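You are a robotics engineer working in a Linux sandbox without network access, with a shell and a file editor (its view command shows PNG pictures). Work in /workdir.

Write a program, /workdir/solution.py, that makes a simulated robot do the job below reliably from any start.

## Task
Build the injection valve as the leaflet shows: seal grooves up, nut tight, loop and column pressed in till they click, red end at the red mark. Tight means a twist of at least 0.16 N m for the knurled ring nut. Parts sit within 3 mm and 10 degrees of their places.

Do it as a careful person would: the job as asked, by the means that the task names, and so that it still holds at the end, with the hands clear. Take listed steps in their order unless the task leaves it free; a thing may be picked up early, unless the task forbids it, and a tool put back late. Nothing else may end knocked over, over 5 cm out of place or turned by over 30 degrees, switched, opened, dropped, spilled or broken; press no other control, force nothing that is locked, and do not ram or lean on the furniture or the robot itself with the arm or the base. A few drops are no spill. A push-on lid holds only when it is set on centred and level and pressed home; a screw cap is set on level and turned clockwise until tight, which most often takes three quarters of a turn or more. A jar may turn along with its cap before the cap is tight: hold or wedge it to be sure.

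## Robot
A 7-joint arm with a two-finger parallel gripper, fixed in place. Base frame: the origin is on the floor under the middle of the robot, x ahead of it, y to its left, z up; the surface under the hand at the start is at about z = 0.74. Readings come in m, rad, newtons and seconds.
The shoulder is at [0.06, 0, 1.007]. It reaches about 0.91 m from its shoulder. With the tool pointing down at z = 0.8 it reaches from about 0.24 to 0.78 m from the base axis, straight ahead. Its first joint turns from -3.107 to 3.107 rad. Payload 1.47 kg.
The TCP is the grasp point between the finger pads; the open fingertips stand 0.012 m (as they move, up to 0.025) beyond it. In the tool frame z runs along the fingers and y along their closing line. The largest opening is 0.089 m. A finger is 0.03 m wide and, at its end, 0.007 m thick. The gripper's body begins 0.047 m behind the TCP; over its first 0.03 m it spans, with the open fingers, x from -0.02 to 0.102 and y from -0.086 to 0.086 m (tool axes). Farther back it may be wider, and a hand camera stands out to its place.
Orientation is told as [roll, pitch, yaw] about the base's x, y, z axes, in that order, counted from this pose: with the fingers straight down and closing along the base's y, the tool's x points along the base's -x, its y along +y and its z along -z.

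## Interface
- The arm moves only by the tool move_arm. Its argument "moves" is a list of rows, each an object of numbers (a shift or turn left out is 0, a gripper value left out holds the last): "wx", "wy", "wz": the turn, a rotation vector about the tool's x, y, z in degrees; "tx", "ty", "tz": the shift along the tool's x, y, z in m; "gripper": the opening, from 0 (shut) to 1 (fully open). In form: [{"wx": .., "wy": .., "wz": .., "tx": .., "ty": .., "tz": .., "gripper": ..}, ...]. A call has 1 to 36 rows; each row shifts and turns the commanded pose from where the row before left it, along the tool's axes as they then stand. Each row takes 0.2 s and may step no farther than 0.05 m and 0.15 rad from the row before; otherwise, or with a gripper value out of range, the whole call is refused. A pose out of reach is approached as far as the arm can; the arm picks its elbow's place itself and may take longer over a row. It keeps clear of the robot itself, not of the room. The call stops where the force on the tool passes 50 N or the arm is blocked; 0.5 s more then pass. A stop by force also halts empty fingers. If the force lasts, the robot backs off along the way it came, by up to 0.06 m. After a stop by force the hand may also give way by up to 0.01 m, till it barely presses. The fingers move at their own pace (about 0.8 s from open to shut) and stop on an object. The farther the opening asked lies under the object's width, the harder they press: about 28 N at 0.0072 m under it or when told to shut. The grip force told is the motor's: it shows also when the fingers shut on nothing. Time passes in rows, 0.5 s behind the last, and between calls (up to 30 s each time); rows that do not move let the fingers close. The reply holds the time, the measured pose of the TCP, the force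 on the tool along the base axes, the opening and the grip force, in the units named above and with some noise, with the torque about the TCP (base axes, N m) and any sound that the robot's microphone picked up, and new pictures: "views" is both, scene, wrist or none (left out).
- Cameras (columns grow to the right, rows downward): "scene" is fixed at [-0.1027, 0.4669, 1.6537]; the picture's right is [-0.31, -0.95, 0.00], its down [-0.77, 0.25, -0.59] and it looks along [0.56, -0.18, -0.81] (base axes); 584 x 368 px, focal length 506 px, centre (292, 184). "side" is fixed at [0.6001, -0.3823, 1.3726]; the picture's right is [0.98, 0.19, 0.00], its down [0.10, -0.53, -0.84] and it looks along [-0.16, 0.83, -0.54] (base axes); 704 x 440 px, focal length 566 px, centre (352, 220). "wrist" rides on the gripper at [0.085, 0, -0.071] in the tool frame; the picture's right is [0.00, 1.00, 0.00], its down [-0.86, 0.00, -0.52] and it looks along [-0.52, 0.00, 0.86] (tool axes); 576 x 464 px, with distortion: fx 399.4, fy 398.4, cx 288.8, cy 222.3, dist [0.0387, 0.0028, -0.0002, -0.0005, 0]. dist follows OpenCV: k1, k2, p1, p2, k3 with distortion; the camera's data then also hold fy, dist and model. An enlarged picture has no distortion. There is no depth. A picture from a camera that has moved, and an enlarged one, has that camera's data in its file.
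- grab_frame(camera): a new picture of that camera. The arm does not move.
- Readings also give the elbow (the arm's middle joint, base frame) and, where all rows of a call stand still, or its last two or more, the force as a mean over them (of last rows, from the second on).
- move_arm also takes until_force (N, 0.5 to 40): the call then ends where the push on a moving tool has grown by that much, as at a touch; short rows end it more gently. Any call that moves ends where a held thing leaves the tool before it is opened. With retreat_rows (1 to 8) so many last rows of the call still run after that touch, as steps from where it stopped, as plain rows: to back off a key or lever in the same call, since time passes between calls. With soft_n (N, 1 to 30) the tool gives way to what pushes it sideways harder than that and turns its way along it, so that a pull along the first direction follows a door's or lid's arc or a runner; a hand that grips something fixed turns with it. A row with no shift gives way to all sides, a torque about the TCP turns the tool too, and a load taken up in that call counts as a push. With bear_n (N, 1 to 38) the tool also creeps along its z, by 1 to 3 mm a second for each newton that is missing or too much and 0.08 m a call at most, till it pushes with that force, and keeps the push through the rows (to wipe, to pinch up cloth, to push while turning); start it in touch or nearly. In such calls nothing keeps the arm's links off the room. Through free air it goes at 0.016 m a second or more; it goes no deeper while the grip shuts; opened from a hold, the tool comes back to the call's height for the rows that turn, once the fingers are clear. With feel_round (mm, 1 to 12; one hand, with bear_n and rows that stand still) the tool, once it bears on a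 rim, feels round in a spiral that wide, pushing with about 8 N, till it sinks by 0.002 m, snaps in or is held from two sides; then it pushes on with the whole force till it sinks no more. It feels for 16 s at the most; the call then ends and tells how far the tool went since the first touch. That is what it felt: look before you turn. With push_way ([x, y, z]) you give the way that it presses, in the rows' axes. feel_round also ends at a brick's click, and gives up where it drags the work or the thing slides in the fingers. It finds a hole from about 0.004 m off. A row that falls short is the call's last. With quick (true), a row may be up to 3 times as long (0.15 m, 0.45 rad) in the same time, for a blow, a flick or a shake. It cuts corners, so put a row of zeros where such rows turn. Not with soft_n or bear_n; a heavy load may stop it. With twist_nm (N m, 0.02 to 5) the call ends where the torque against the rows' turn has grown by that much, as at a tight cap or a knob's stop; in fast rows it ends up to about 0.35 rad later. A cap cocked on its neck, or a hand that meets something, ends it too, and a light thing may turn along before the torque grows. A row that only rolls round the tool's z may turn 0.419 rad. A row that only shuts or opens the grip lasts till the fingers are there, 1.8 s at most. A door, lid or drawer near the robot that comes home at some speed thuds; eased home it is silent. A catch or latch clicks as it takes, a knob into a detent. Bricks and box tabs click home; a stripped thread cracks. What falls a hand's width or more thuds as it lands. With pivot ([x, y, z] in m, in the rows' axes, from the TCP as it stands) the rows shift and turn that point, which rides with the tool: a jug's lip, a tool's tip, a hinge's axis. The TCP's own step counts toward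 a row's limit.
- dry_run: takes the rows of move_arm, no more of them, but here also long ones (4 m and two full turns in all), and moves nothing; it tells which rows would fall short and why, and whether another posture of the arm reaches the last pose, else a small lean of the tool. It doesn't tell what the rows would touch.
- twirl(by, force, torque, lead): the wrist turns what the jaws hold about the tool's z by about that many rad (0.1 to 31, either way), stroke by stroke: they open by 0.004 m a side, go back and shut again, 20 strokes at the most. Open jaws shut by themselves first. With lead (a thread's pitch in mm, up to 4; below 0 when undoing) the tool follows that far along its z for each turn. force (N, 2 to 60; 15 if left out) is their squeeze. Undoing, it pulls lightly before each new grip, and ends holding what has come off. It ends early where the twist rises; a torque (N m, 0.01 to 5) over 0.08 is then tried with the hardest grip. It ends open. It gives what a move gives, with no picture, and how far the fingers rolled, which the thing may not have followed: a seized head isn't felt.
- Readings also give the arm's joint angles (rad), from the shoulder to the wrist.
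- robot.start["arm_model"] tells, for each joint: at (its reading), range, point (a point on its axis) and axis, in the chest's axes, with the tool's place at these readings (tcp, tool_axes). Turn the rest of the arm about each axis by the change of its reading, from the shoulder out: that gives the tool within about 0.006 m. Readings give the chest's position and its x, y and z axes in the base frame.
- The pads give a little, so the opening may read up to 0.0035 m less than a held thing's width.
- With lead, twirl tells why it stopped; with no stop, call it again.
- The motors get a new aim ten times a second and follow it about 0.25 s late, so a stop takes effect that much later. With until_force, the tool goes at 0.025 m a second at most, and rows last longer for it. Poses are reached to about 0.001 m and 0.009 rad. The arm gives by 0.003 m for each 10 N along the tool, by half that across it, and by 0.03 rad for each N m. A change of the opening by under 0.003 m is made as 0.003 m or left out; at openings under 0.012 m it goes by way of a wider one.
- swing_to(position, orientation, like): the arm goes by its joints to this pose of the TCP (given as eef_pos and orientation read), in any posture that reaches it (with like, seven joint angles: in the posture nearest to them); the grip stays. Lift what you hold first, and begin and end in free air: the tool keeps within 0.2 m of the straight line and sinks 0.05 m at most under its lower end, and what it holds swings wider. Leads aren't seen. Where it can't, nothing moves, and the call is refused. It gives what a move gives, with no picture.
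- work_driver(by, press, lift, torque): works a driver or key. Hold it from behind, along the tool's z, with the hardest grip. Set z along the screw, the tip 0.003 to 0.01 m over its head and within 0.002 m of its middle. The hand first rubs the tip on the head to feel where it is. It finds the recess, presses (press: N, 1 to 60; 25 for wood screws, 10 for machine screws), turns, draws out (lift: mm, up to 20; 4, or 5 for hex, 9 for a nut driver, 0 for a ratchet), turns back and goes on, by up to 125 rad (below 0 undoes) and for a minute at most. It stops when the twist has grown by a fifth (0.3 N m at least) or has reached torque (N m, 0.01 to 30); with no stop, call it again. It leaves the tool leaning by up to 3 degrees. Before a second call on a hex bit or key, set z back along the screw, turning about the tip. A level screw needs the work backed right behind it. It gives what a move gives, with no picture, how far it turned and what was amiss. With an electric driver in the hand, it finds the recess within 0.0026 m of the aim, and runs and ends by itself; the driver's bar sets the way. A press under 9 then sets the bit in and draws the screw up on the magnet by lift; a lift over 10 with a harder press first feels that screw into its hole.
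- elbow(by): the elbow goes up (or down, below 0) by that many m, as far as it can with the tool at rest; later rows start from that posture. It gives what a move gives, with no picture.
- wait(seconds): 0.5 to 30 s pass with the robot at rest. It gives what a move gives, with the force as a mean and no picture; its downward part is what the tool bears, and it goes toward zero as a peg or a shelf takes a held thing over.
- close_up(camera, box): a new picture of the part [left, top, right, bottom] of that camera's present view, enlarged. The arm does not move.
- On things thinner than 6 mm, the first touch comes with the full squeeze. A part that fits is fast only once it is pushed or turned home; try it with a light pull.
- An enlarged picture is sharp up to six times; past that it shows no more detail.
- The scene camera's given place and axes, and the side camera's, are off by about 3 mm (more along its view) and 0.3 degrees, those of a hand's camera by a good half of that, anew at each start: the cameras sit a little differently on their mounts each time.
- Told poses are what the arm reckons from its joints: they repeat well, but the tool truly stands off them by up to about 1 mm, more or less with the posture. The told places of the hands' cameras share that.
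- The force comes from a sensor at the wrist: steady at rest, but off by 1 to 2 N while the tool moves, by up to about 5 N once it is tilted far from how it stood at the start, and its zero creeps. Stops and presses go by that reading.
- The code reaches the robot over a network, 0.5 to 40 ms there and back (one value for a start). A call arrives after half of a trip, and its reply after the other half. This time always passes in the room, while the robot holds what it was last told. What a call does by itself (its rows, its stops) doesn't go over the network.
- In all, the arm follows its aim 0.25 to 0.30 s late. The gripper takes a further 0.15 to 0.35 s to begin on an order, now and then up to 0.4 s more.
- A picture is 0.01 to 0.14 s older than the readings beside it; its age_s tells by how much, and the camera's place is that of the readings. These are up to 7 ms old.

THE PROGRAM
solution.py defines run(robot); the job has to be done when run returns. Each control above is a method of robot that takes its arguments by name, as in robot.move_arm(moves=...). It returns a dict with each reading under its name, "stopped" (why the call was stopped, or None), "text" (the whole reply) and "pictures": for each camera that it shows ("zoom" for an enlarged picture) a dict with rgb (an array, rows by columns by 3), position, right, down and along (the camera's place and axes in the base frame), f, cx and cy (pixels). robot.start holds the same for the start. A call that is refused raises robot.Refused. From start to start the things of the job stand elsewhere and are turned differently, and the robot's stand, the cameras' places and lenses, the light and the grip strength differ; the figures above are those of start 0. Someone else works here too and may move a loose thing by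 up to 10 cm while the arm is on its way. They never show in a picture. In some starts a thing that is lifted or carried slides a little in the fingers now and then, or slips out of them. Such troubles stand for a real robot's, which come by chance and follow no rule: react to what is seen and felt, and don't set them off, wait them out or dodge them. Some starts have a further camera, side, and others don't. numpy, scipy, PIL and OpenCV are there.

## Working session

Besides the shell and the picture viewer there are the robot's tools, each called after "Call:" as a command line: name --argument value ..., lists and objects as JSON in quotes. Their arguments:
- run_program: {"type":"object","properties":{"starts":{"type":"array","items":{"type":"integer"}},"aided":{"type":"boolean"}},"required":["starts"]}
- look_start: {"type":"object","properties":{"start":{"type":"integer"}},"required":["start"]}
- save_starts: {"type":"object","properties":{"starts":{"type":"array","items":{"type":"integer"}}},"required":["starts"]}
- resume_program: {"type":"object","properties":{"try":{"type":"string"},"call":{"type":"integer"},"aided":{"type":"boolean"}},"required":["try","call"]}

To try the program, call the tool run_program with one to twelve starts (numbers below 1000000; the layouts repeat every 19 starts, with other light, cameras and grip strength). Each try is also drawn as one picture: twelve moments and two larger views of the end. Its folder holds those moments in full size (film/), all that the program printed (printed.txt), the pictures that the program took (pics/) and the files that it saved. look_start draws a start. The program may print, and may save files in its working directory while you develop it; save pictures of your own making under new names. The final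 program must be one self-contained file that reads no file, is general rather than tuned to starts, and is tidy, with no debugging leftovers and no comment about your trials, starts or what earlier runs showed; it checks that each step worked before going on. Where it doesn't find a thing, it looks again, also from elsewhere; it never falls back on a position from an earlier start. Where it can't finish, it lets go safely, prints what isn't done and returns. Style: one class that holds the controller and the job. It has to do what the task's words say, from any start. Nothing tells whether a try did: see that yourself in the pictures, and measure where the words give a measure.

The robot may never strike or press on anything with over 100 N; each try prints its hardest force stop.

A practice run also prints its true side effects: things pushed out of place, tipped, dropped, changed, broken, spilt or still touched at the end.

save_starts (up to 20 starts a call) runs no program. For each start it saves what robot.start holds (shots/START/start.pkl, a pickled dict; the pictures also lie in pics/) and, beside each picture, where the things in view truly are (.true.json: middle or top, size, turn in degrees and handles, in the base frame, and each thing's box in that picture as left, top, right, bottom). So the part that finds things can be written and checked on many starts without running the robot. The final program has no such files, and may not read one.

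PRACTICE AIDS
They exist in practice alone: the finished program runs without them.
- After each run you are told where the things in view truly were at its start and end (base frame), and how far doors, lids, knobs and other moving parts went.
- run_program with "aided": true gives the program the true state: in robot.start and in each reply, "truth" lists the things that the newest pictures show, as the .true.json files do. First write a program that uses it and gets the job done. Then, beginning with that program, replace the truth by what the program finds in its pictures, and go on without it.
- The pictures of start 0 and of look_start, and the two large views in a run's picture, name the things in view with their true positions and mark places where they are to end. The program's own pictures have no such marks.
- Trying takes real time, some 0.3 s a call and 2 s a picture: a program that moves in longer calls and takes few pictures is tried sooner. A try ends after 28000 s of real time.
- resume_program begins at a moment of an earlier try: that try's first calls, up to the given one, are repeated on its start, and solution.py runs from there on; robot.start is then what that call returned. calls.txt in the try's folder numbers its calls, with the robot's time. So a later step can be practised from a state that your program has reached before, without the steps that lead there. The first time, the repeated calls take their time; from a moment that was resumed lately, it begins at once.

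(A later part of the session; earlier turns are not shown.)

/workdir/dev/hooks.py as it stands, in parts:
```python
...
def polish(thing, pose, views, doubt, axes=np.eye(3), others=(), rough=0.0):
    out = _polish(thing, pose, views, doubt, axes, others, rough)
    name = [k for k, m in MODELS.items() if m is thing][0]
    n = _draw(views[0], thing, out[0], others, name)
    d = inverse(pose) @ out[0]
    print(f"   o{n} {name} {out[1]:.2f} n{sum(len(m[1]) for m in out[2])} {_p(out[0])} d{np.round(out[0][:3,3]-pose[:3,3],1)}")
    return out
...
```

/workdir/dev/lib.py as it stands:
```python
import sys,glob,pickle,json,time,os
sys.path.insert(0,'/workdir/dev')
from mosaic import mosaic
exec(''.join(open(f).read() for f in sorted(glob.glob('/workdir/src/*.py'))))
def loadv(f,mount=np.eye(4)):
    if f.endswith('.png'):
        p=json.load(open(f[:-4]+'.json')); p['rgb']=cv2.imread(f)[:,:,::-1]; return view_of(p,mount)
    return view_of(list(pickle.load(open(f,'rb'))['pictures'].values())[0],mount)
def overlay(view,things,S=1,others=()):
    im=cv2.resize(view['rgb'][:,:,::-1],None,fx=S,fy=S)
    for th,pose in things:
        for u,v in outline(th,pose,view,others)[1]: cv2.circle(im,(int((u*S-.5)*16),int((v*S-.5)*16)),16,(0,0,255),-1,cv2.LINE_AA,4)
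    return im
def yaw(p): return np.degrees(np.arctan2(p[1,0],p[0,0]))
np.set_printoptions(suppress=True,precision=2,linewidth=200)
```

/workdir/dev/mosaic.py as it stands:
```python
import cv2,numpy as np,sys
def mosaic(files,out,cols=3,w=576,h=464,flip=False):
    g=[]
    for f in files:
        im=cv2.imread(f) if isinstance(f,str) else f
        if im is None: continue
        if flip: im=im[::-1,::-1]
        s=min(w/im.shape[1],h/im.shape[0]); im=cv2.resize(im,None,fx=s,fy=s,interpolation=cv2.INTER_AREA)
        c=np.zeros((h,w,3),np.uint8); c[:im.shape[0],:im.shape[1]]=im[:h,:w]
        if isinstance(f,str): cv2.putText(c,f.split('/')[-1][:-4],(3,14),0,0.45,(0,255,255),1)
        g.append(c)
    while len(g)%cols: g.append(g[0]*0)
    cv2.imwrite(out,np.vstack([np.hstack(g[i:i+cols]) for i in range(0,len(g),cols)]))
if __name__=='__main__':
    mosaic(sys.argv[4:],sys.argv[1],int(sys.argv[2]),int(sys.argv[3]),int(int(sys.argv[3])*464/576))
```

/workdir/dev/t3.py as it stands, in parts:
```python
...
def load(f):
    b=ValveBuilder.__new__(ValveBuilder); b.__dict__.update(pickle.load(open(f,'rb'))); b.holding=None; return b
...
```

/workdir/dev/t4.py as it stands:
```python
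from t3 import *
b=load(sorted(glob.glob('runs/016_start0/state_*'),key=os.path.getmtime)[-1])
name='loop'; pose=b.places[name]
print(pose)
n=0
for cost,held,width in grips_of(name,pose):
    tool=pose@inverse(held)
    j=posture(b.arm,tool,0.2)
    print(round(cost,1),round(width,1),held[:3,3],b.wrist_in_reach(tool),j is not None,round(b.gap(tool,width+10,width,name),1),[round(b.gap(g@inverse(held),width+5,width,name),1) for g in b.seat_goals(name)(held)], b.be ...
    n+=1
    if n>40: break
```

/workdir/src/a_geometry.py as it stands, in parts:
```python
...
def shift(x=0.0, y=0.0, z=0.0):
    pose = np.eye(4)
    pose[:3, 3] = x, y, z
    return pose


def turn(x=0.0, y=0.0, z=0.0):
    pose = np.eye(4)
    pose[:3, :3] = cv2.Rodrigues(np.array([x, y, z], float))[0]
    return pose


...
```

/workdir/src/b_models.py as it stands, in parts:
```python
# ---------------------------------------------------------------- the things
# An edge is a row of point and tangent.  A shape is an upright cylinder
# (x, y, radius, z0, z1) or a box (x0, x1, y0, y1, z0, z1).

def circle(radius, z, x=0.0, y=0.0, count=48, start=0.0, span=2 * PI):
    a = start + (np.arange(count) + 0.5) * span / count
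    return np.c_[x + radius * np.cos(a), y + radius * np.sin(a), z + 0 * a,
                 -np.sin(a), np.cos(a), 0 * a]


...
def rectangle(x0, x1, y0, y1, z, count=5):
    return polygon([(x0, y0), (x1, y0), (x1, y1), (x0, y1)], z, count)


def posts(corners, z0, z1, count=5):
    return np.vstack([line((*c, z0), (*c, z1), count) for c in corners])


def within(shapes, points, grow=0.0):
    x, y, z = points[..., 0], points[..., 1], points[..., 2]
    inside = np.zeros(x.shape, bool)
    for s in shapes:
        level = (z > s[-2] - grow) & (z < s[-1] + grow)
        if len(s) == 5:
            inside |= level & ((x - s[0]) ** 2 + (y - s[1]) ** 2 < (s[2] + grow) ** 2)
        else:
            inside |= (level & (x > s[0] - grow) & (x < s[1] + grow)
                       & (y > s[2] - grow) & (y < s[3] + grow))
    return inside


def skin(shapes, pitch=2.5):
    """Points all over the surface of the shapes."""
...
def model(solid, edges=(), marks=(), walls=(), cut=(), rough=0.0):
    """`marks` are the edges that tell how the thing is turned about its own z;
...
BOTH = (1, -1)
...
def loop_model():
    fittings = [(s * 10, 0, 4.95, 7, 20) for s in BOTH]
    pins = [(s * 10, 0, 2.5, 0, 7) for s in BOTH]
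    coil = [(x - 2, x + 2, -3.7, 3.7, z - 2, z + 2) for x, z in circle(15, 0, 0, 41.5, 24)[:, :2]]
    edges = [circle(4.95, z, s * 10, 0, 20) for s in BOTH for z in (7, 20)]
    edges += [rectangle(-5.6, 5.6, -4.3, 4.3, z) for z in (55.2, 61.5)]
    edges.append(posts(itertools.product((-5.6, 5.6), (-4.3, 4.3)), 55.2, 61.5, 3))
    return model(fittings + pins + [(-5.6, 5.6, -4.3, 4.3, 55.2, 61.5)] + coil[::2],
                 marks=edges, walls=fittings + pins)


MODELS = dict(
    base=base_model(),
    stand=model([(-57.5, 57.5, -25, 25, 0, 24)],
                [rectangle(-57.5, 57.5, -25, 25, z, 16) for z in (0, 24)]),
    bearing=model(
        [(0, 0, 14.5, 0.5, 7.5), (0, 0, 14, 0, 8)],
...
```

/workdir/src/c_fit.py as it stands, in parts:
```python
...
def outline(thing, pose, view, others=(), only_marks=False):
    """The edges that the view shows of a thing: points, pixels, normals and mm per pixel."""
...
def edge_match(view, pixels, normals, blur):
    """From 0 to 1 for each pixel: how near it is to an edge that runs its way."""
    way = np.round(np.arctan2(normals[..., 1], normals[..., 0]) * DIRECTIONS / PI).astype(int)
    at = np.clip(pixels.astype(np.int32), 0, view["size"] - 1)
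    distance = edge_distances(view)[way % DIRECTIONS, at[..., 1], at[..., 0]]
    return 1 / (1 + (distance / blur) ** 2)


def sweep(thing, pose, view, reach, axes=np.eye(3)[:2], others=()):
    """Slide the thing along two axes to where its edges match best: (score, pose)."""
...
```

```bash
cd /workdir && echo $PYTHONPATH; python3 dev/t4.py
```

```text
[[  0.93   0.37   0.   473.36]
 [ -0.37   0.93  -0.   607.5 ]
 [ -0.     0.     1.   756.47]
 [  0.     0.     0.     1.  ]]
0.0 9.9 [ 0.    0.   33.85] False False 1.9 [1.6, 1.6] 1.8446950145633763
0.0 9.9 [-0.    0.   33.85] False False 1.9 [1.6, 1.6] 1.8446950146335064
0.7 9.9 [ 1.95 -0.   33.71] True False -0.1 [-0.3, -0.4] inf
0.7 9.9 [-4.    0.   33.85] False False 1.9 [1.6, 1.6] 1.8424141740010278
0.7 9.9 [ 4.    0.   33.85] False False 1.9 [1.6, 1.6] 1.8469812950651
0.7 9.9 [-1.95  0.   33.71] False False -0.2 [-0.4, -0.3] inf
0.7 9.9 [ 1.95  0.   33.71] False False -0.2 [-0.4, -0.3] inf
0.7 9.9 [-4.    0.   33.85] False False 1.9 [1.6, 1.6] 1.8424141740709437
0.7 9.9 [ 4.    0.   33.85] False False 1.9 [1.6, 1.6] 1.846981295135436
0.7 9.9 [-1.95  0.   33.71] True False -0.1 [-0.3, -0.4] inf
1.0 9.9 [ 0.   -0.   38.35] False False 6.4 [6.1, 6.1] 0.4664298985880673
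1.0 9.9 [-0.    0.   38.35] False False 6.4 [6.1, 6.1] 0.46642989865752144
1.3 9.9 [ 3.86  0.   33.31] True False -1.4 [-1.9, -1.8] inf
1.3 9.9 [-2.05 -0.   33.71] True False -0.5 [-0.5, -0.5] inf
1.3 9.9 [ 5.95 -0.   33.71] True False 0.3 [0.1, 0.2] 3.654124029974306
1.3 9.9 [-5.95  0.   33.71] False False 0.5 [0.2, 0.1] 3.6615196611683456
1.3 9.9 [ 2.05  0.   33.71] False False -0.5 [-0.5, -0.5] inf
1.3 9.9 [-3.86  0.   33.31] False False -1.6 [-1.8, -1.9] inf
1.3 9.9 [ 3.86  0.   33.31] False False -1.6 [-1.8, -1.9] inf
1.3 9.9 [-2.05  0.   33.71] False False -0.5 [-0.5, -0.5] inf
1.3 9.9 [ 5.95  0.   33.71] False False 0.5 [0.2, 0.1] 3.6541240300370488
1.3 9.9 [-5.95  0.   33.71] True False 0.3 [0.1, 0.2] 3.661519661242506
1.3 9.9 [ 2.05  0.   33.71] True False -0.5 [-0.5, -0.5] inf
1.3 9.9 [-3.86  0.   33.31] True False -1.4 [-1.9, -1.8] inf
1.7 9.9 [ 2.3   0.   38.19] True False 3.8 [3.8, 3.9] 0.4971948657317388
1.7 9.9 [-4.   -0.   38.35] False False 6.4 [6.1, 6.1] 0.4641490620504198
1.7 9.9 [ 4.    0.   38.35] False False 6.4 [6.1, 6.1] 0.4687161745119229
1.7 9.9 [-2.3  -0.   38.19] False False 4.0 [3.9, 3.8] 0.5817142110129703
1.7 9.9 [ 2.3   0.   38.19] False False 4.0 [3.9, 3.8] 0.49719486579365685
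1.7 9.9 [-4.    0.   38.35] False False 6.4 [6.1, 6.1] 0.4641490621196618
1.7 9.9 [ 4.    0.   38.35] False False 6.4 [6.1, 6.1] 0.46871617458158094
1.7 9.9 [-2.3   0.   38.19] True False 3.8 [3.8, 3.9] 0.5817142110865546
2.0 9.9 [ 5.69 -0.   32.64] True False -2.9 [-2.8, -3.0] inf
2.0 9.9 [-0.14  0.   33.31] True False -2.5 [-2.4, -2.5] inf
2.0 9.9 [ 7.86  0.   33.31] True False -0.8 [-0.9, -1.0] inf
2.0 9.9 [-7.86  0.   33.31] False False -0.9 [-1.0, -0.9] inf
2.0 9.9 [ 0.14  0.   33.31] False False -2.3 [-2.5, -2.4] inf
2.0 9.9 [-5.69  0.   32.64] False False -2.4 [-3.0, -2.8] inf
2.0 9.9 [ 5.69 -0.   32.64] False False -2.4 [-3.0, -2.8] inf
2.0 9.9 [-0.14  0.   33.31] False False -2.3 [-2.5, -2.4] inf
2.0 9.9 [ 7.86  0.   33.31] False False -0.9 [-1.0, -0.9] inf
```

```bash
cd /workdir && python3 - <<'E'
import json,glob,numpy as np,pickle
for s in range(19):
    th={}
    for f in glob.glob(f'shots/{s}/pics/*.true.json'):
        for t in json.load(open(f))['things']: th[t['name']]=t
    st=pickle.load(open(f'shots/{s}/start.pkl','rb'))
    sh=np.array(st['chest position'][:2])+[0.06,0]
    out=[]
    for n in ['thrust bearing','rotor shaft','rotor seal','stator ring','stator','knurled ring nut','sample loop','trap column','waste vial']:
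        if n in th:
            c=np.array(th[n]['centre'][:2])-sh
            r=np.linalg.norm(c); b=np.degrees(np.arctan2(c[1],c[0]))
            out.append(f"{n.split()[-1][:4]} {r*1000:.0f}"+(f"({(th[n]['yaw']-b+90)%180-90:.0f})" if n in('sample loop','trap column') else ''))
    print(s,round(st['chest position'][2],3),' '.join(out))
E
```

```text
0 1.007 bear 467 shaf 659 seal 653 ring 470 stat 488 nut 468 loop 733(-78) colu 636(29) vial 731
1 1.007 bear 551 shaf 590 seal 627 ring 663 stat 717 nut 319 loop 669(68) colu 411(-36) vial 637
2 1.007 bear 662 shaf 828 seal 627 ring 465 stat 719 nut 508 loop 706(79) colu 688(30) vial 664
3 1.007 bear 598 shaf 659 seal 481 ring 744 stat 400 nut 403 loop 673(76) colu 585(-13) vial 503
4 1.007 bear 795 shaf 557 seal 613 ring 840 stat 506 nut 417 loop 709(65) colu 624(43) vial 524
5 1.007 bear 565 shaf 694 seal 395 ring 498 stat 644 nut 458 loop 683(61) colu 666(-85) vial 710
6 1.007 bear 647 shaf 841 seal 511 ring 457 stat 443 nut 386 loop 700(84) colu 566(27) vial 682
7 1.007 bear 423 shaf 675 seal 432 ring 667 stat 477 nut 530 loop 726(-88) colu 668(79) vial 771
8 1.007 bear 630 shaf 530 seal 629 ring 432 stat 623 nut 394 loop 728(-90) colu 663(34) vial 397
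9 1.007 bear 356 shaf 630 seal 565 ring 462 stat 688 nut 326 loop 709(64) colu 521(-46) vial 614
10 1.007 bear 547 shaf 688 seal 426 ring 820 stat 642 nut 444 loop 627(46) colu 426(-65) vial 646
11 1.007 bear 476 shaf 733 seal 316 ring 347 stat 490 nut 682 loop 410(-40) colu 619(54) vial 616
12 1.007 bear 596 shaf 689 seal 583 ring 620 stat 679 nut 456 loop 707(29) colu 601(59) vial 440
13 1.007 bear 735 shaf 717 seal 595 ring 454 stat 510 nut 514 loop 677(90) colu 602(4) vial 635
14 1.007 bear 689 shaf 450 seal 535 ring 449 stat 725 nut 457 loop 805(54) colu 593(-52) vial 657
15 1.007 bear 592 shaf 368 seal 329 ring 408 stat 582 nut 697 loop 448(-68) colu 669(-89) vial 615
16 1.007 bear 545 shaf 615 seal 404 ring 701 stat 678 nut 362 loop 603(81) colu 445(22) vial 478
17 1.007 bear 492 shaf 673 seal 605 ring 767 stat 400 nut 553 loop 689(72) colu 607(-78) vial 661
18 1.007 bear 381 shaf 369 seal 545 ring 647 stat 601 nut 423 loop 666(70) colu 520(79) vial 639
```

```bash
cd /workdir && ls runs/014_start19 | head; grep -h -i -A22 'plan loop' runs/01[234]*/printed.txt | cut -c1-220 | head -60
```

```text
calls.txt
film
film.png
printed.txt
solution.py
```

```bash
cd /workdir && tail -n 45 runs/014_start19/printed.txt | cut -c1-220; grep -n -i 'loop' runs/01[23]*/printed.txt | cut -c1-200 | tail -n 20; ls runs/01[234]*/ | grep -i loop
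```

```text
['t: 288.6', 'eef_pos: [0.3917, 0.4706, 0.8497]', 'ft_force: [-0.1, 0.3, -0.1]', 'mean force: [0.17, 1.07, -0.22]', 'torque: [-0.04, -0.01, 0.0]', 'width: 0.0693', 'finger_force: 0.0', 'fingers rolled: 0.628', 'strokes: 
[0.18, -0.23, -0.08] 28.3 [-0.007, 0.003, 2.084]
stopped in row 2: the torque grew by the amount asked; the commanded pose is now the measured one [-0.11, 0.22, -0.28] [-0.005, 0.004, 2.067] [0.392, 0.4708, 0.8498] []
[-0.13, 0.07, 0.07] 28.0 [-0.005, 0.004, 2.075]
stopped in row 3: the torque grew by the amount asked; the commanded pose is now the measured one [-0.14, 0.01, -0.2] [-0.002, 0.005, 2.046] [0.3918, 0.4714, 0.8499] []
[-0.15, 0.2, 0.01] 28.0 [-0.003, 0.003, 2.054]
stopped in row 3: the torque grew by the amount asked; the commanded pose is now the measured one [-0.24, 0.27, -0.24] [-0.002, 0.006, 2.033] [0.3916, 0.4719, 0.8499] []
runs/012_start0/printed.txt:34:loop [474.3 606.9 756.5] y-21.9 t0.0
runs/013_start19/printed.txt:1:bearing True rotor True seal True ring True stator True nut True loop True column False
o071_loop.jpg
o072_loop.jpg
o073_loop.jpg
o074_loop.jpg
o075_loop.jpg
o076_loop.jpg
o077_loop.jpg
o078_loop.jpg
o079_loop.jpg
o081_loop.jpg
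state_loop.pkl
```

```bash
cd /workdir && cut -c1-250 runs/013_start19/printed.txt | head; ls runs/013_start19/ | tr '\n' ' '; grep -A30 'plan loop' runs/013_start19/log.txt | cut -c1-220; python3 dev/mosaic.py m.png 4 400 runs/013_start19/o07[1-9]_loop.jpg runs/013_start19/o08[01]*.jpg
```

```text
bearing True rotor True seal True ring True stator True nut True loop True column False
calls.txt film film.png log.txt o001_bearing.jpg o002_nut.jpg o003_column.jpg o004_base.jpg o005_bearing.jpg o006_rotor.jpg o007_ring.jpg o008_stator.jpg o009_column.jpg o010_base.jpg o011_bearing.jpg o012_rotor.jpg o013_seal.jpg o014_ring.jpg o015_stator.jpg o016_stand.jpg o017_bearing.jpg o018_rotor.jpg o019_stator.jpg o020_vial.jpg o021_base.jpg o022_stand.jpg o023_stator.jpg o024_vial.jpg o025_rotor.jpg o026_column.jpg o027_vial.jpg o028_vial.jpg o029_base.jpg o030_base.jpg o031_base.jpg o032_base.jpg o033_base.jpg o034_base.jpg o035_base.jpg o036_base.jpg o037_base.jpg o038_base.jpg o039_bearing.jpg o040_bearing.jpg o041_base.jpg o042_bearing.jpg o043_rotor.jpg o044_rotor.jpg o045_rotor.jpg o046_base.jpg o047_rotor.jpg o048_seal.jpg o049_seal.jpg o050_seal.jpg o051_seal.jpg o052_seal.jpg o053_seal.jpg o054_seal.jpg o055_seal.jpg o056_seal.jpg o057_rotor.jpg o058_seal.jpg o059_ring.jpg o060_ring.jpg o061_base.jpg o062_ring.jpg o063_stator.jpg o064_stator.jpg o065_base.jpg o066_stator.jpg o067_nut.jpg o068_nut.jpg o069_stator.jpg o070_nut.jpg o071_loop.jpg o072_loop.jpg o073_loop.jpg o074_loop.jpg o075_loop.jpg o076_loop.jpg o077_loop.jpg o078_loop.jpg o079_loop.jpg o080_stator.jpg o081_loop.jpg pics printed.txt solution.py state_bearing.pkl state_column.pkl state_loop.pkl state_nut.pkl state_ring.pkl state_rotor.pkl state_seal.pkl state_stator.pkl [277] plan loop cost 9.3 open 20 held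 [10.7  0.  36.9] y180.0 t24.0 j [ 1.11  1.19  0.    0.73 -0.45  1.22 -1.5 ]
[285] travel True j[ 1.07  1.13  0.2   0.7  -0.62  1.35 -1.46]
   o71 loop 0.61 n66 [471.9 606.4 757.1] y-21.8 t0.0 d[-0.1 -0.1  0.1]
[294]  F[-0.1  0.4 -0.3] T[-0.06, -0.01, -0.02] w10.1 part [-40.9 152.8  27.2] y23.5 t0.0 :: 
[297]  F[-0.1  0.2 -0.4] T[-0.04, -0.02, -0.01] w10.1 part [ -0.6  -0.1 129.4] y-0.2 t0.2 :: 
[297] travel True j[ 0.95  0.53  0.21  1.53 -0.52  1.3  -1.02]
   o72 loop 0.61 n51 [391.6 470.1 869.8] y-45.4 t0.8 d[ 0.1 -0.2  0.2]
   o73 loop 0.63 n53 [391.5 470.2 870. ] y-45.5 t1.1 d[-0.  -0.1  0.4]
   o74 loop 0.54 n44 [394.1 467.8 866. ] y-45.6 t4.5 d[ 1.  -0.9 -0.5]
   o75 loop 0.52 n40 [392.3 469.5 870.3] y-45.4 t3.1 d[-1.1  1.   0.1]
   o76 loop 0.40 n32 [390.5 471.2 867.5] y-45.4 t10.7 d[-0.1 -0.1  0.3]
   o77 loop 0.47 n37 [392.7 469.  872.8] y-45.4 t12.5 d[ 0.8 -0.9 -0.2]
   o78 loop 0.40 n32 [388.7 473.1 864.7] y-45.0 t19.5 d[-0.4  0.3  0.3]
   o79 loop 0.42 n39 [402.6 459.1 871.2] y-45.6 t21.0 d[ 0.9 -1.1 -0.4]
[297] measure_held True held [10.4 -0.1 36.1] y-179.8 t23.5
   o80 stator 0.78 n83 [391.2 471.  839.6] y-45.3 t0.2 d[-0.5  0.8  0. ]
[298]  F[-0.2  0.4 -0.1] T[-0.05, -0.03, 0.0] w10.1 part [ -0.2  -0.1 123. ] y-0.1 t0.2 :: 
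[298]  F[-0.3  0.   0. ] T[-0.01, -0.04, 0.01] w10.1 part [ -1.3   0.5 122.4] y0.5 t0.3 :: 
[299]  F[-0.3  0.2 -0.2] T[-0.03, -0.03, 0.0] w10.1 part [ -1.4   0.5 122.3] y-0.1 t0.3 :: 
[300]  F[-0.4  0.2 -0.2] T[-0.03, -0.05, 0.0] w10.1 part [ -0.2  -0.1 123.5] y0.0 t0.3 :: 
[302]  F[0.1 0.3 0.6] T[-0.06, -0.06, 0.0] w10.1 part [ -0.3   0.7 119.8] y0.0 t0.3 :: stopped in row 6: FORCE
[307]  F[-0.3 -4.2  9.7] T[-0.24, -0.12, 0.01] w10.1 part [  0.4   0.3 114. ] y-0.4 t0.1 :: heard: snap
   o81 loop 0.67 n63 [391.6 470.1 854.2] y-46.2 t0.4 d[ 0. -0.  0.]
[312 cpu2] fit_part === loop True [ -0.4  -0.2 114. ] y-0.9 t0.4
[312] plan column none
[312] fit_part === column False [315.3  28.6   6.9] y-170.6 t90.0
```

View /workdir/m.png

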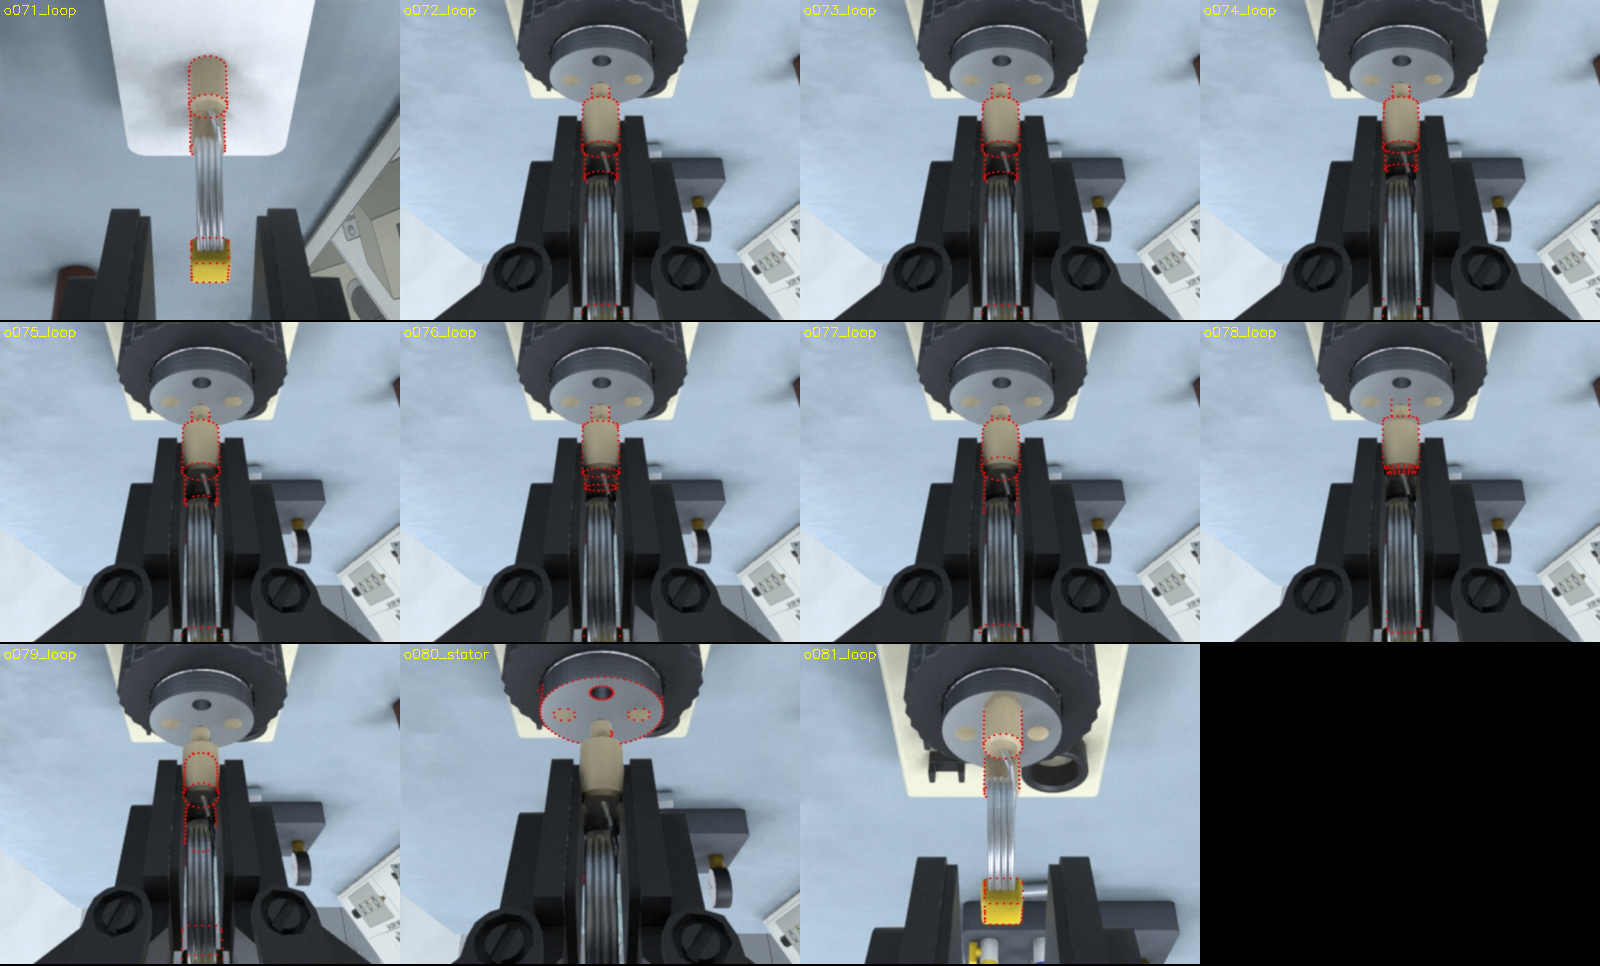

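```bash
cd /workdir && sed -n 1,60p dev/dims.py | cut -c1-200 | grep -n -i -B1 -A8 loop | head -50; ls runs/00[2-8]*/ runs/010*/ | head -80 | tr '\n' ' '
```

```text
11-def nut(p): return dict(edges=[circle(p.r,p.h,n=97),circle(p.r,0,n=97),circle(p.ri,p.h,n=67)],walls=[(0,0,p.r,0,p.h)],solid=[(0,0,p.r,0,p.h)],cut=[(0,0,p.ri,-1,60)])
12:def loop(p): return dict(edges=[circle(p.fr,z,s*p.fx,0,20) for s in(1,-1) for z in(p.f0,p.f1)]+[rect(-p.tx,p.tx,-p.ty,p.ty,p.t1),rect(-p.tx,p.tx,-p.ty,p.ty,p.t0)]+[line((a*p.tx,b*p.ty,p.t0),(a*p.tx,b*
13-def hexa(r,z): 
14-    c=[(r*np.cos((k+.5)*np.pi/3),r*np.sin((k+.5)*np.pi/3),z) for k in range(6)];return [line(c[i-1],c[i],4) for i in range(6)]
15-def column(p): return dict(edges=[e for z in(p.l,-p.l,p.l0,-p.l0) for e in hexa(p.hr,z)]+[line((p.hr*np.cos((k+.5)*np.pi/3),p.hr*np.sin((k+.5)*np.pi/3),s*p.l0),(p.hr*np.cos((k+.5)*np.pi/3),p.hr*np.sin
16-def base(p):
17-    E=[circle(p.r,p.h),circle(p.r2,p.h2),circle(p.wi2,p.wh2,p.wx,p.wy),circle(p.bR,p.bRz),circle(p.bo,p.bh),circle(p.bi,p.bh),circle(p.bR,p.h),circle(p.bore,p.bz),circle(p.wo,p.wh,p.wx,p.wy),circle(p.
18-    S=[(0,0,p.r,0,p.h),(0,0,p.bo,0,p.bh),(p.wx,p.wy,p.wo,0,p.wh),(p.x0,p.x1,-p.w,p.w,0,p.top-1)]
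19-    for s in(1,-1):
20-        x=p.cx+s*p.cd;E+=[rect(x-p.cw,x+p.cw,p.cy-p.co,p.cy+p.co,p.top,4)];S+=[(x-p.cw,x+p.cw,p.cy-p.co,p.cy+p.co,0,p.cb)]
--
31-nut=(nut,dict(r=27.5,h=50,ri=16.5),'008_start18/knurled_ring_nut_',(483,4,740),0),
32:loop=(loop,dict(fr=5,fx=10,f0=7,f1=20,tx=6,ty=5,t0=55,t1=62),'008_start0/sample_loop_',(472,606,757),-22),
33-column=(column,dict(r=5,hr=8,l=36,l0=23),'008_start18/trap_column_',(580,-21,747),-103),
34-base=(base,dict(r=21.2,r2=22,h2=72.3,h=73,bo=8.25,bh=78,bi=7.5,bR=8.75,bRz=77.5,bore=6.55,bz=77,wo=15.5,wi=12.5,wi2=11.6,wh2=57,wh=58,wx=100,wy=24,top=45,mx=51.2,mw=6,mh=10.8,cy=-26,x0=-39,x1=139,w=49
35-def run(name,fixed=()):
36-    fn,p0,pat,pos,yaw=M[name];files=sorted(glob.glob('runs/'+pat+'*pkl'));cams=[cam_of(pickle.load(open(f,'rb'))['pictures']['zoom']) for f in files]
37-    keys=list(p0);nk=len(keys);Rb=np.eye(3) if name!='column' else np.array([[0,0,1],[1,0,0],[0,1,0.]])
38-    x=np.r_[[p0[k] for k in keys],pos,np.radians(yaw),np.zeros(6),np.zeros(6*len(cams))];x0=x.copy()
39-    sig=np.r_[[1e-4 if k in fixed else 1 for k in keys],3,3,1.5,.1,[2]*3,[.003]*3,np.tile([.4]*3+[.0007]*3,len(cams))]
40-    def state(x,i):
runs/002_start0/: calls.txt film film.png leaf.pkl leaf0.pkl leaf0_zoom.png leaf1.pkl leaf1_zoom.png leaf2.pkl leaf2_zoom.png leaf3.pkl leaf3_zoom.png leaf4.pkl leaf4_zoom.png leaf5.pkl leaf5_zoom.png leaf_wrist.png pics printed.txt side0.pkl side0_zoom.png side1.pkl side1_zoom.png side2.pkl side2_zoom.png side3.pkl side3_zoom.png solution.py  runs/003_start0/: calls.txt film film.png leaf.pkl leaf0.pkl leaf0_zoom.png leaf1.pkl leaf1_zoom.png leaf2.pkl leaf2_zoom.png leaf3.pkl leaf3_zoom.png leaf4.pkl leaf4_zoom.png leaf5.pkl leaf5_zoom.png leaf_wrist.png pics printed.txt solution.py thrust_bearing_a.pkl thrust_bearing_a_wrist.png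 thrust_bearing_a_zoom.png thrust_bearing_b.pkl thrust_bearing_b_wrist.png  runs/004_start0/: calls.txt film film.png leaf.pkl leaf0.pkl leaf0_zoom.png leaf1.pkl leaf1_zoom.png leaf2.pkl leaf2_zoom.png leaf3.pkl leaf3_zoom.png leaf4.pkl leaf4_zoom.png leaf5.pkl leaf5_zoom.png leaf_wrist.png pics printed.txt rotor_seal_a.pkl rotor_seal_a_wrist.png rotor_seal_a_zoom.png 
```

```bash
cd /workdir && ls runs/008_start0/ | grep -i loop; python3 dev/mosaic.py m.png 3 500 runs/008_start0/sample_loop_*zoom.png; cat runs/008_start0/solution.py | head -60 | cut -c1-200; grep -n 'pkl' dev/lib.py
```

```text
sample_loop_0.pkl
sample_loop_0_zoom.png
sample_loop_5.pkl
sample_loop_5_zoom.png
sample_loop_6.pkl
sample_loop_6_zoom.png
import numpy as np, cv2, pickle, json
from scipy.spatial.transform import Rotation as Rot
R0=np.diag([-1.,1,-1])
def rmat(o): return Rot.from_euler('xyz',o).as_matrix()@R0
def down(yaw,pitch=0): return Rot.from_euler('z',yaw).as_matrix()@Rot.from_euler('y',pitch).as_matrix()@R0
class Arm:
    def __init__(s,robot):
        s.r=robot; s.last=robot.start
        s.p=np.array(s.last['eef_pos']); s.R=rmat(s.last['orientation']); s.n=0
    def rows(s,p,R,step=0.045,turn=0.14):
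        p=np.array(p,float)
        rv=Rot.from_matrix(s.R.T@R).as_rotvec()
        n=max(1,int(np.ceil(max(np.linalg.norm(p-s.p)/step,np.linalg.norm(rv)/turn))))
        out=[];Rc=s.R
        for i in range(n):
            t=Rc.T@(p-s.p)/n; w=np.degrees(rv/n)
            out.append(dict(tx=t[0],ty=t[1],tz=t[2],wx=w[0],wy=w[1],wz=w[2]))
            Rc=Rc@Rot.from_rotvec(rv/n).as_matrix()
        return [{k:float(v) for k,v in r.items()} for r in out]
    def go(s,p,R=None,g=None,step=0.045,**kw):
        R=s.R if R is None else R
        rows=s.rows(p,R,step)
        if g is not None: rows[0]['gripper']=g
        for i in range(0,len(rows),36):
            s.last=s.r.move_arm(moves=rows[i:i+36],**kw)
        s.p=np.array(p,float); s.R=R
        if s.last['stopped'] or np.linalg.norm(np.array(s.last['eef_pos'])-s.p)>0.004:
            print(s.last['text']); s.p=np.array(s.last['eef_pos']); s.R=rmat(s.last['orientation'])
        print('go',np.round(p,4),s.last['eef_pos'],s.last['orientation'],s.last['stopped'],s.last['ft_force'],s.last['width'])
        return s.last
    def save(s,name,rep):
        for c,p in rep['pictures'].items():
            cv2.imwrite(f'{name}_{c}.png',p['rgb'][:,:,::-1])
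        pickle.dump(rep,open(f'{name}.pkl','wb'))
CAM=np.array([0.085,0,-0.071]); 
def proj(pic,P):
    d=np.array(P)-pic['position']; z=d@pic['along']
    x=d@pic['right']/z; y=d@pic['down']/z
    if 'dist' in pic:
        r2=x*x+y*y; k=1+pic['dist'][0]*r2+pic['dist'][1]*r2*r2; x*=k; y*=k
    return np.array([pic['cx']+pic['f']*x,pic['cy']+pic.get('fy',pic['f'])*y]),z
def zoom(a,pic,P,size,name):
    uv,z=proj(pic,P); h=size/2/z*pic['f']; 
    box=[uv[0]-h*576/464,uv[1]-h,uv[0]+h*576/464,uv[1]+h]
    r=a.r.close_up(camera='wrist',box=[int(round(min(max(b,0),m))) for b,m in zip(box,[576,464,576,464])]); a.save(name,r); return r
def rodr(a,q):
    K=np.array([[0,-a[2],a[1]],[a[2],0,-a[0]],[-a[1],a[0],0]]); return np.eye(3)+np.sin(q)*K+(1-np.cos(q))*K@K
class Kin:
    def __init__(s,start):
        m=start['arm_model']; s.q0=np.array(m['at']); c=np.array(start['chest position'])
        s.P=np.array(m['point'])+c; s.A=np.array(m['axis']); s.A/=np.linalg.norm(s.A,axis=1)[:,None]
        s.tcp=np.array(m['tcp'])+c; s.Rt=np.array(m['tool_axes']).T; s.rng=np.array(m['range'])
    def fk(s,q):
        R=np.eye(3);t=np.zeros(3);P=[];A=[]
        for i in range(7):
            P.append(R@s.P[i]+t);A.append(R@s.A[i]);Ri=rodr(s.A[i],q[i]-s.q0[i]);t=t+R@(s.P[i]-Ri@s.P[i]);R=R@Ri
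        p=R@s.tcp+t;P=np.array(P);A=np.array(A)
        return p,R@s.Rt,np.vstack([np.cross(A,p-P).T,A.T])
    def ik(s,p,R):
        az=np.arctan2(p[1],p[0]-s.P[0,0]); q=np.array([az,0.4,0,1.4,0,1.34,0.])
```

View /workdir/m.png

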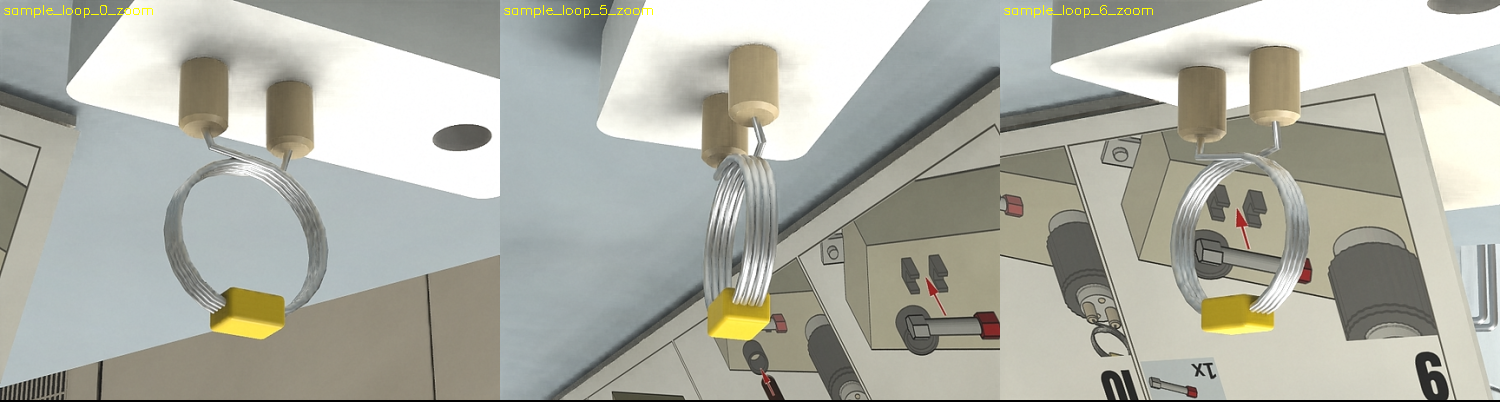

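```bash
cd /workdir && python3 - <<'E'
import re
p='src/b_models.py'; s=open(p).read()
s=s.replace('''# An edge is a row of point and tangent.  A shape is an upright cylinder
# (x, y, radius, z0, z1) or a box (x0, x1, y0, y1, z0, z1).''','''# An edge is a row of point and tangent.  A shape is a cylinder along y (z, radius, y0, y1),
# an upright cylinder (x, y, radius, z0, z1) or a box (x0, x1, y0, y1, z0, z1).''')
s=s.replace('''    for s in shapes:
        level = (z > s[-2] - grow) & (z < s[-1] + grow)
        if len(s) == 5:''','''    for s in shapes:
        level = (z > s[-2] - grow) & (z < s[-1] + grow)
        if len(s) == 4:
            inside |= within([(0, *s)], points[..., [0, 2, 1]], grow)
        elif len(s) == 5:''')
s=s.replace('''    for s in shapes:
        if len(s) == 5:
            rings =''','''    for s in shapes:
        if len(s) == 4:
            points.append(skin([(0, *s)], pitch)[:, [0, 2, 1]])
        elif len(s) == 5:
            rings =''')
s=s.replace('''    coil = [(x - 2, x + 2, -3.7, 3.7, z - 2, z + 2) for x, z in circle(15, 0, 0, 41.5, 24)[:, :2]]
''','')
s=s.replace('''    return model(fittings + pins + [(-5.6, 5.6, -4.3, 4.3, 55.2, 61.5)] + coil[::2],
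                 marks=edges, walls=fittings + pins)''','''    edges += [circle(radius, y, 0, 41.8, 40)[:, [0, 2, 1, 3, 5, 4]]
              for radius in (15.4, 17) for y in (-3.2, 3.2)]
    return model(fittings + pins + [(-5.6, 5.6, -4.3, 4.3, 55.2, 61.5), (41.8, 17, -3.2, 3.2)],
                 marks=edges, walls=fittings + pins, cut=[(41.8, 15.4, -5, 5)])''')
open(p,'w').write(s)
E
cat > dev/t5.py <<'E'
from lib import *
ims=[]
for f in sorted(glob.glob('runs/008_start0/sample_loop_*.pkl')):
    v=loadv(f); th=MODELS['loop']; p=shift(472,606,757)@turn(z=np.radians(-22))
    p=sweep(th,p,v,6)[1]
    p,sh,_=polish(th,p,[v],(2,2,2,.02,.02,.05)); print(sh,p[:3,3],yaw(p))
    cv2.imwrite(f'/tmp/a{len(ims)}.png',overlay(v,[(th,p)],2)); ims.append(1)
E
python3 dev/t5.py; python3 dev/mosaic.py m.png 2 900 /tmp/a[012].png
```

```text
0.4939759036144578 [473.24 602.23 755.61] -23.112730168340118
0.4694835680751174 [468.42 605.09 756.12] -20.997326925011034
0.37209302325581395 [466.24 601.42 756.51] -20.726117791263697
```

View /workdir/m.png

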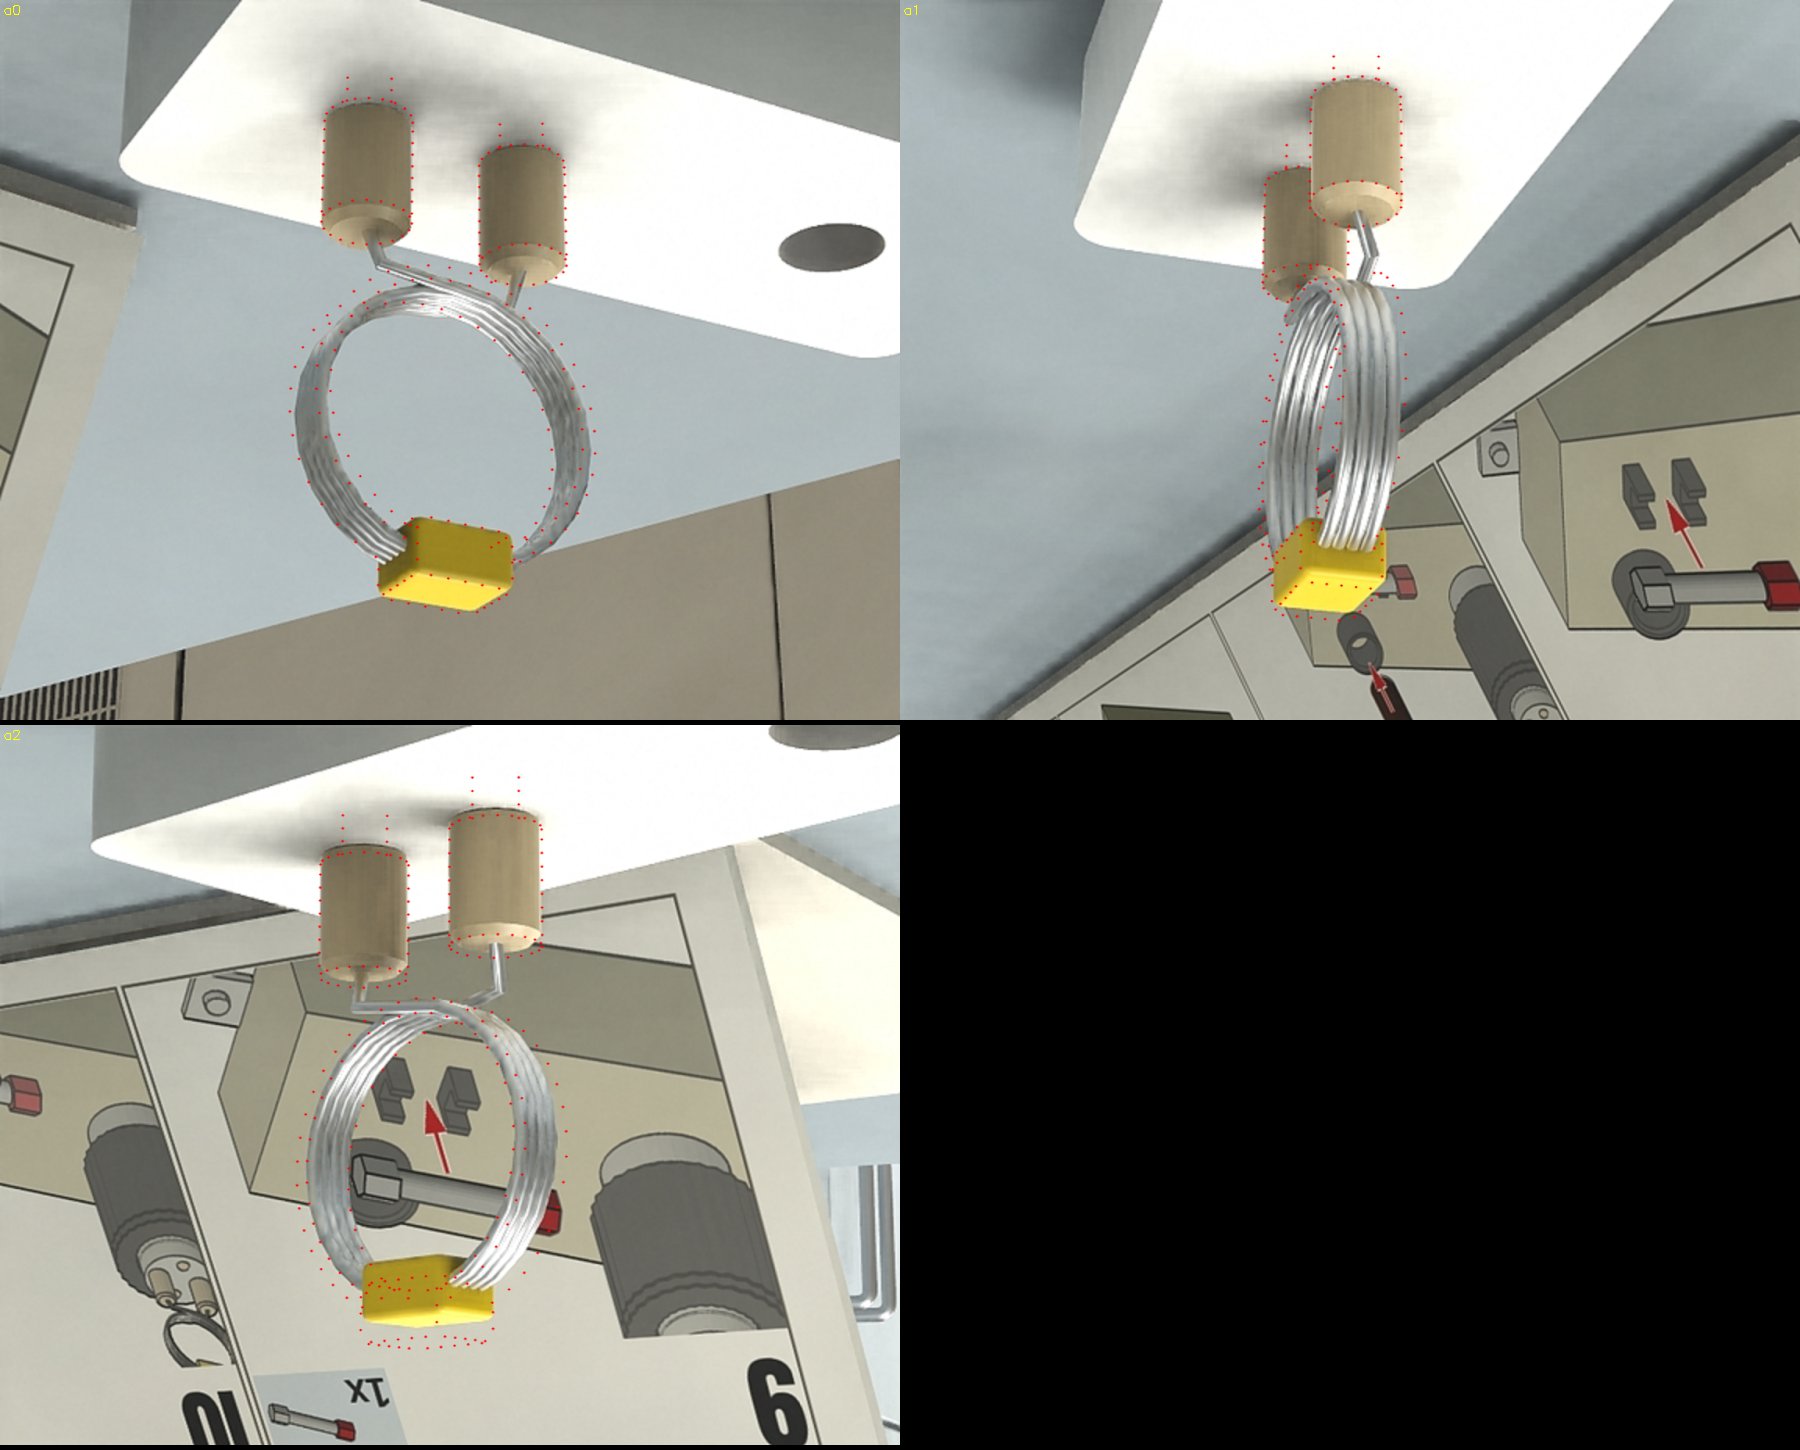

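```bash
cd /workdir && cat > dev/t5.py <<'E'
from lib import *
def mk(zc,ro,ri,y,coil=True):
    fittings = [(s * 10, 0, 4.95, 7, 20) for s in BOTH]
    edges = [circle(4.95, z, s * 10, 0, 20) for s in BOTH for z in (7, 20)]
    edges += [rectangle(-5.6, 5.6, -4.3, 4.3, z) for z in (55.2, 61.5)]
    edges.append(posts(itertools.product((-5.6, 5.6), (-4.3, 4.3)), 55.2, 61.5, 3))
    ce=[circle(r, yy, 0, zc, 60)[:, [0, 2, 1, 3, 5, 4]] for r in (ri,ro) for yy in (-y,y)]
    return model(fittings+[(-5.6, 5.6, -4.3, 4.3, 55.2, 61.5),(zc,ro,-y,y)],marks=ce if coil else edges,walls=[] if coil else fittings,cut=[(zc,ri,-5,5)])
V=[];P=[]
for f in sorted(glob.glob('runs/008_start0/sample_loop_*.pkl')):
    v=loadv(f); th=mk(43,16.3,14.8,3,False); p=shift(472,606,757)@turn(z=np.radians(-22))
    p=sweep(th,p,v,5,np.eye(3)[[0,2]])[1]
    for _ in range(2): p,sh,_=polish(th,p,[v],(2,2,2,.005,.005,.02))
    print(sh,p[:3,3],yaw(p)); V.append(v);P.append(p)
def sc(x):
    th=mk(*x); t=[]
    for v,p in zip(V,P):
        _,px,n,s=outline(th,p,v); t.append(edge_match(v,px,n,2.0).mean())
    return np.mean(t)
x=np.array([43,16.3,14.8,3.]); best=sc(x); rng=np.random.default_rng(0)
for i in range(400):
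    y=x+rng.normal(size=4)*0.4*(1-i/450)*(rng.random(4)<.6); s=sc(y)
    if s>best: best,x=s,y
print(best,x)
for i,(v,p) in enumerate(zip(V,P)): cv2.imwrite(f'/tmp/a{i}.png',overlay(v,[(mk(*x),p),(mk(*x,False),p)],2))
E
python3 dev/t5.py; python3 dev/mosaic.py m.png 3 640 /tmp/a[012].png
```

```text
0.746268656716418 [473.06 605.18 753.94] -21.825138876273602
0.680672268907563 [471.9  604.66 754.08] -21.555176354972822
0.7703703703703704 [472.75 604.34 753.31] -21.918294952262624
0.7728081 [42.53 16.15 15.86  2.46]
```

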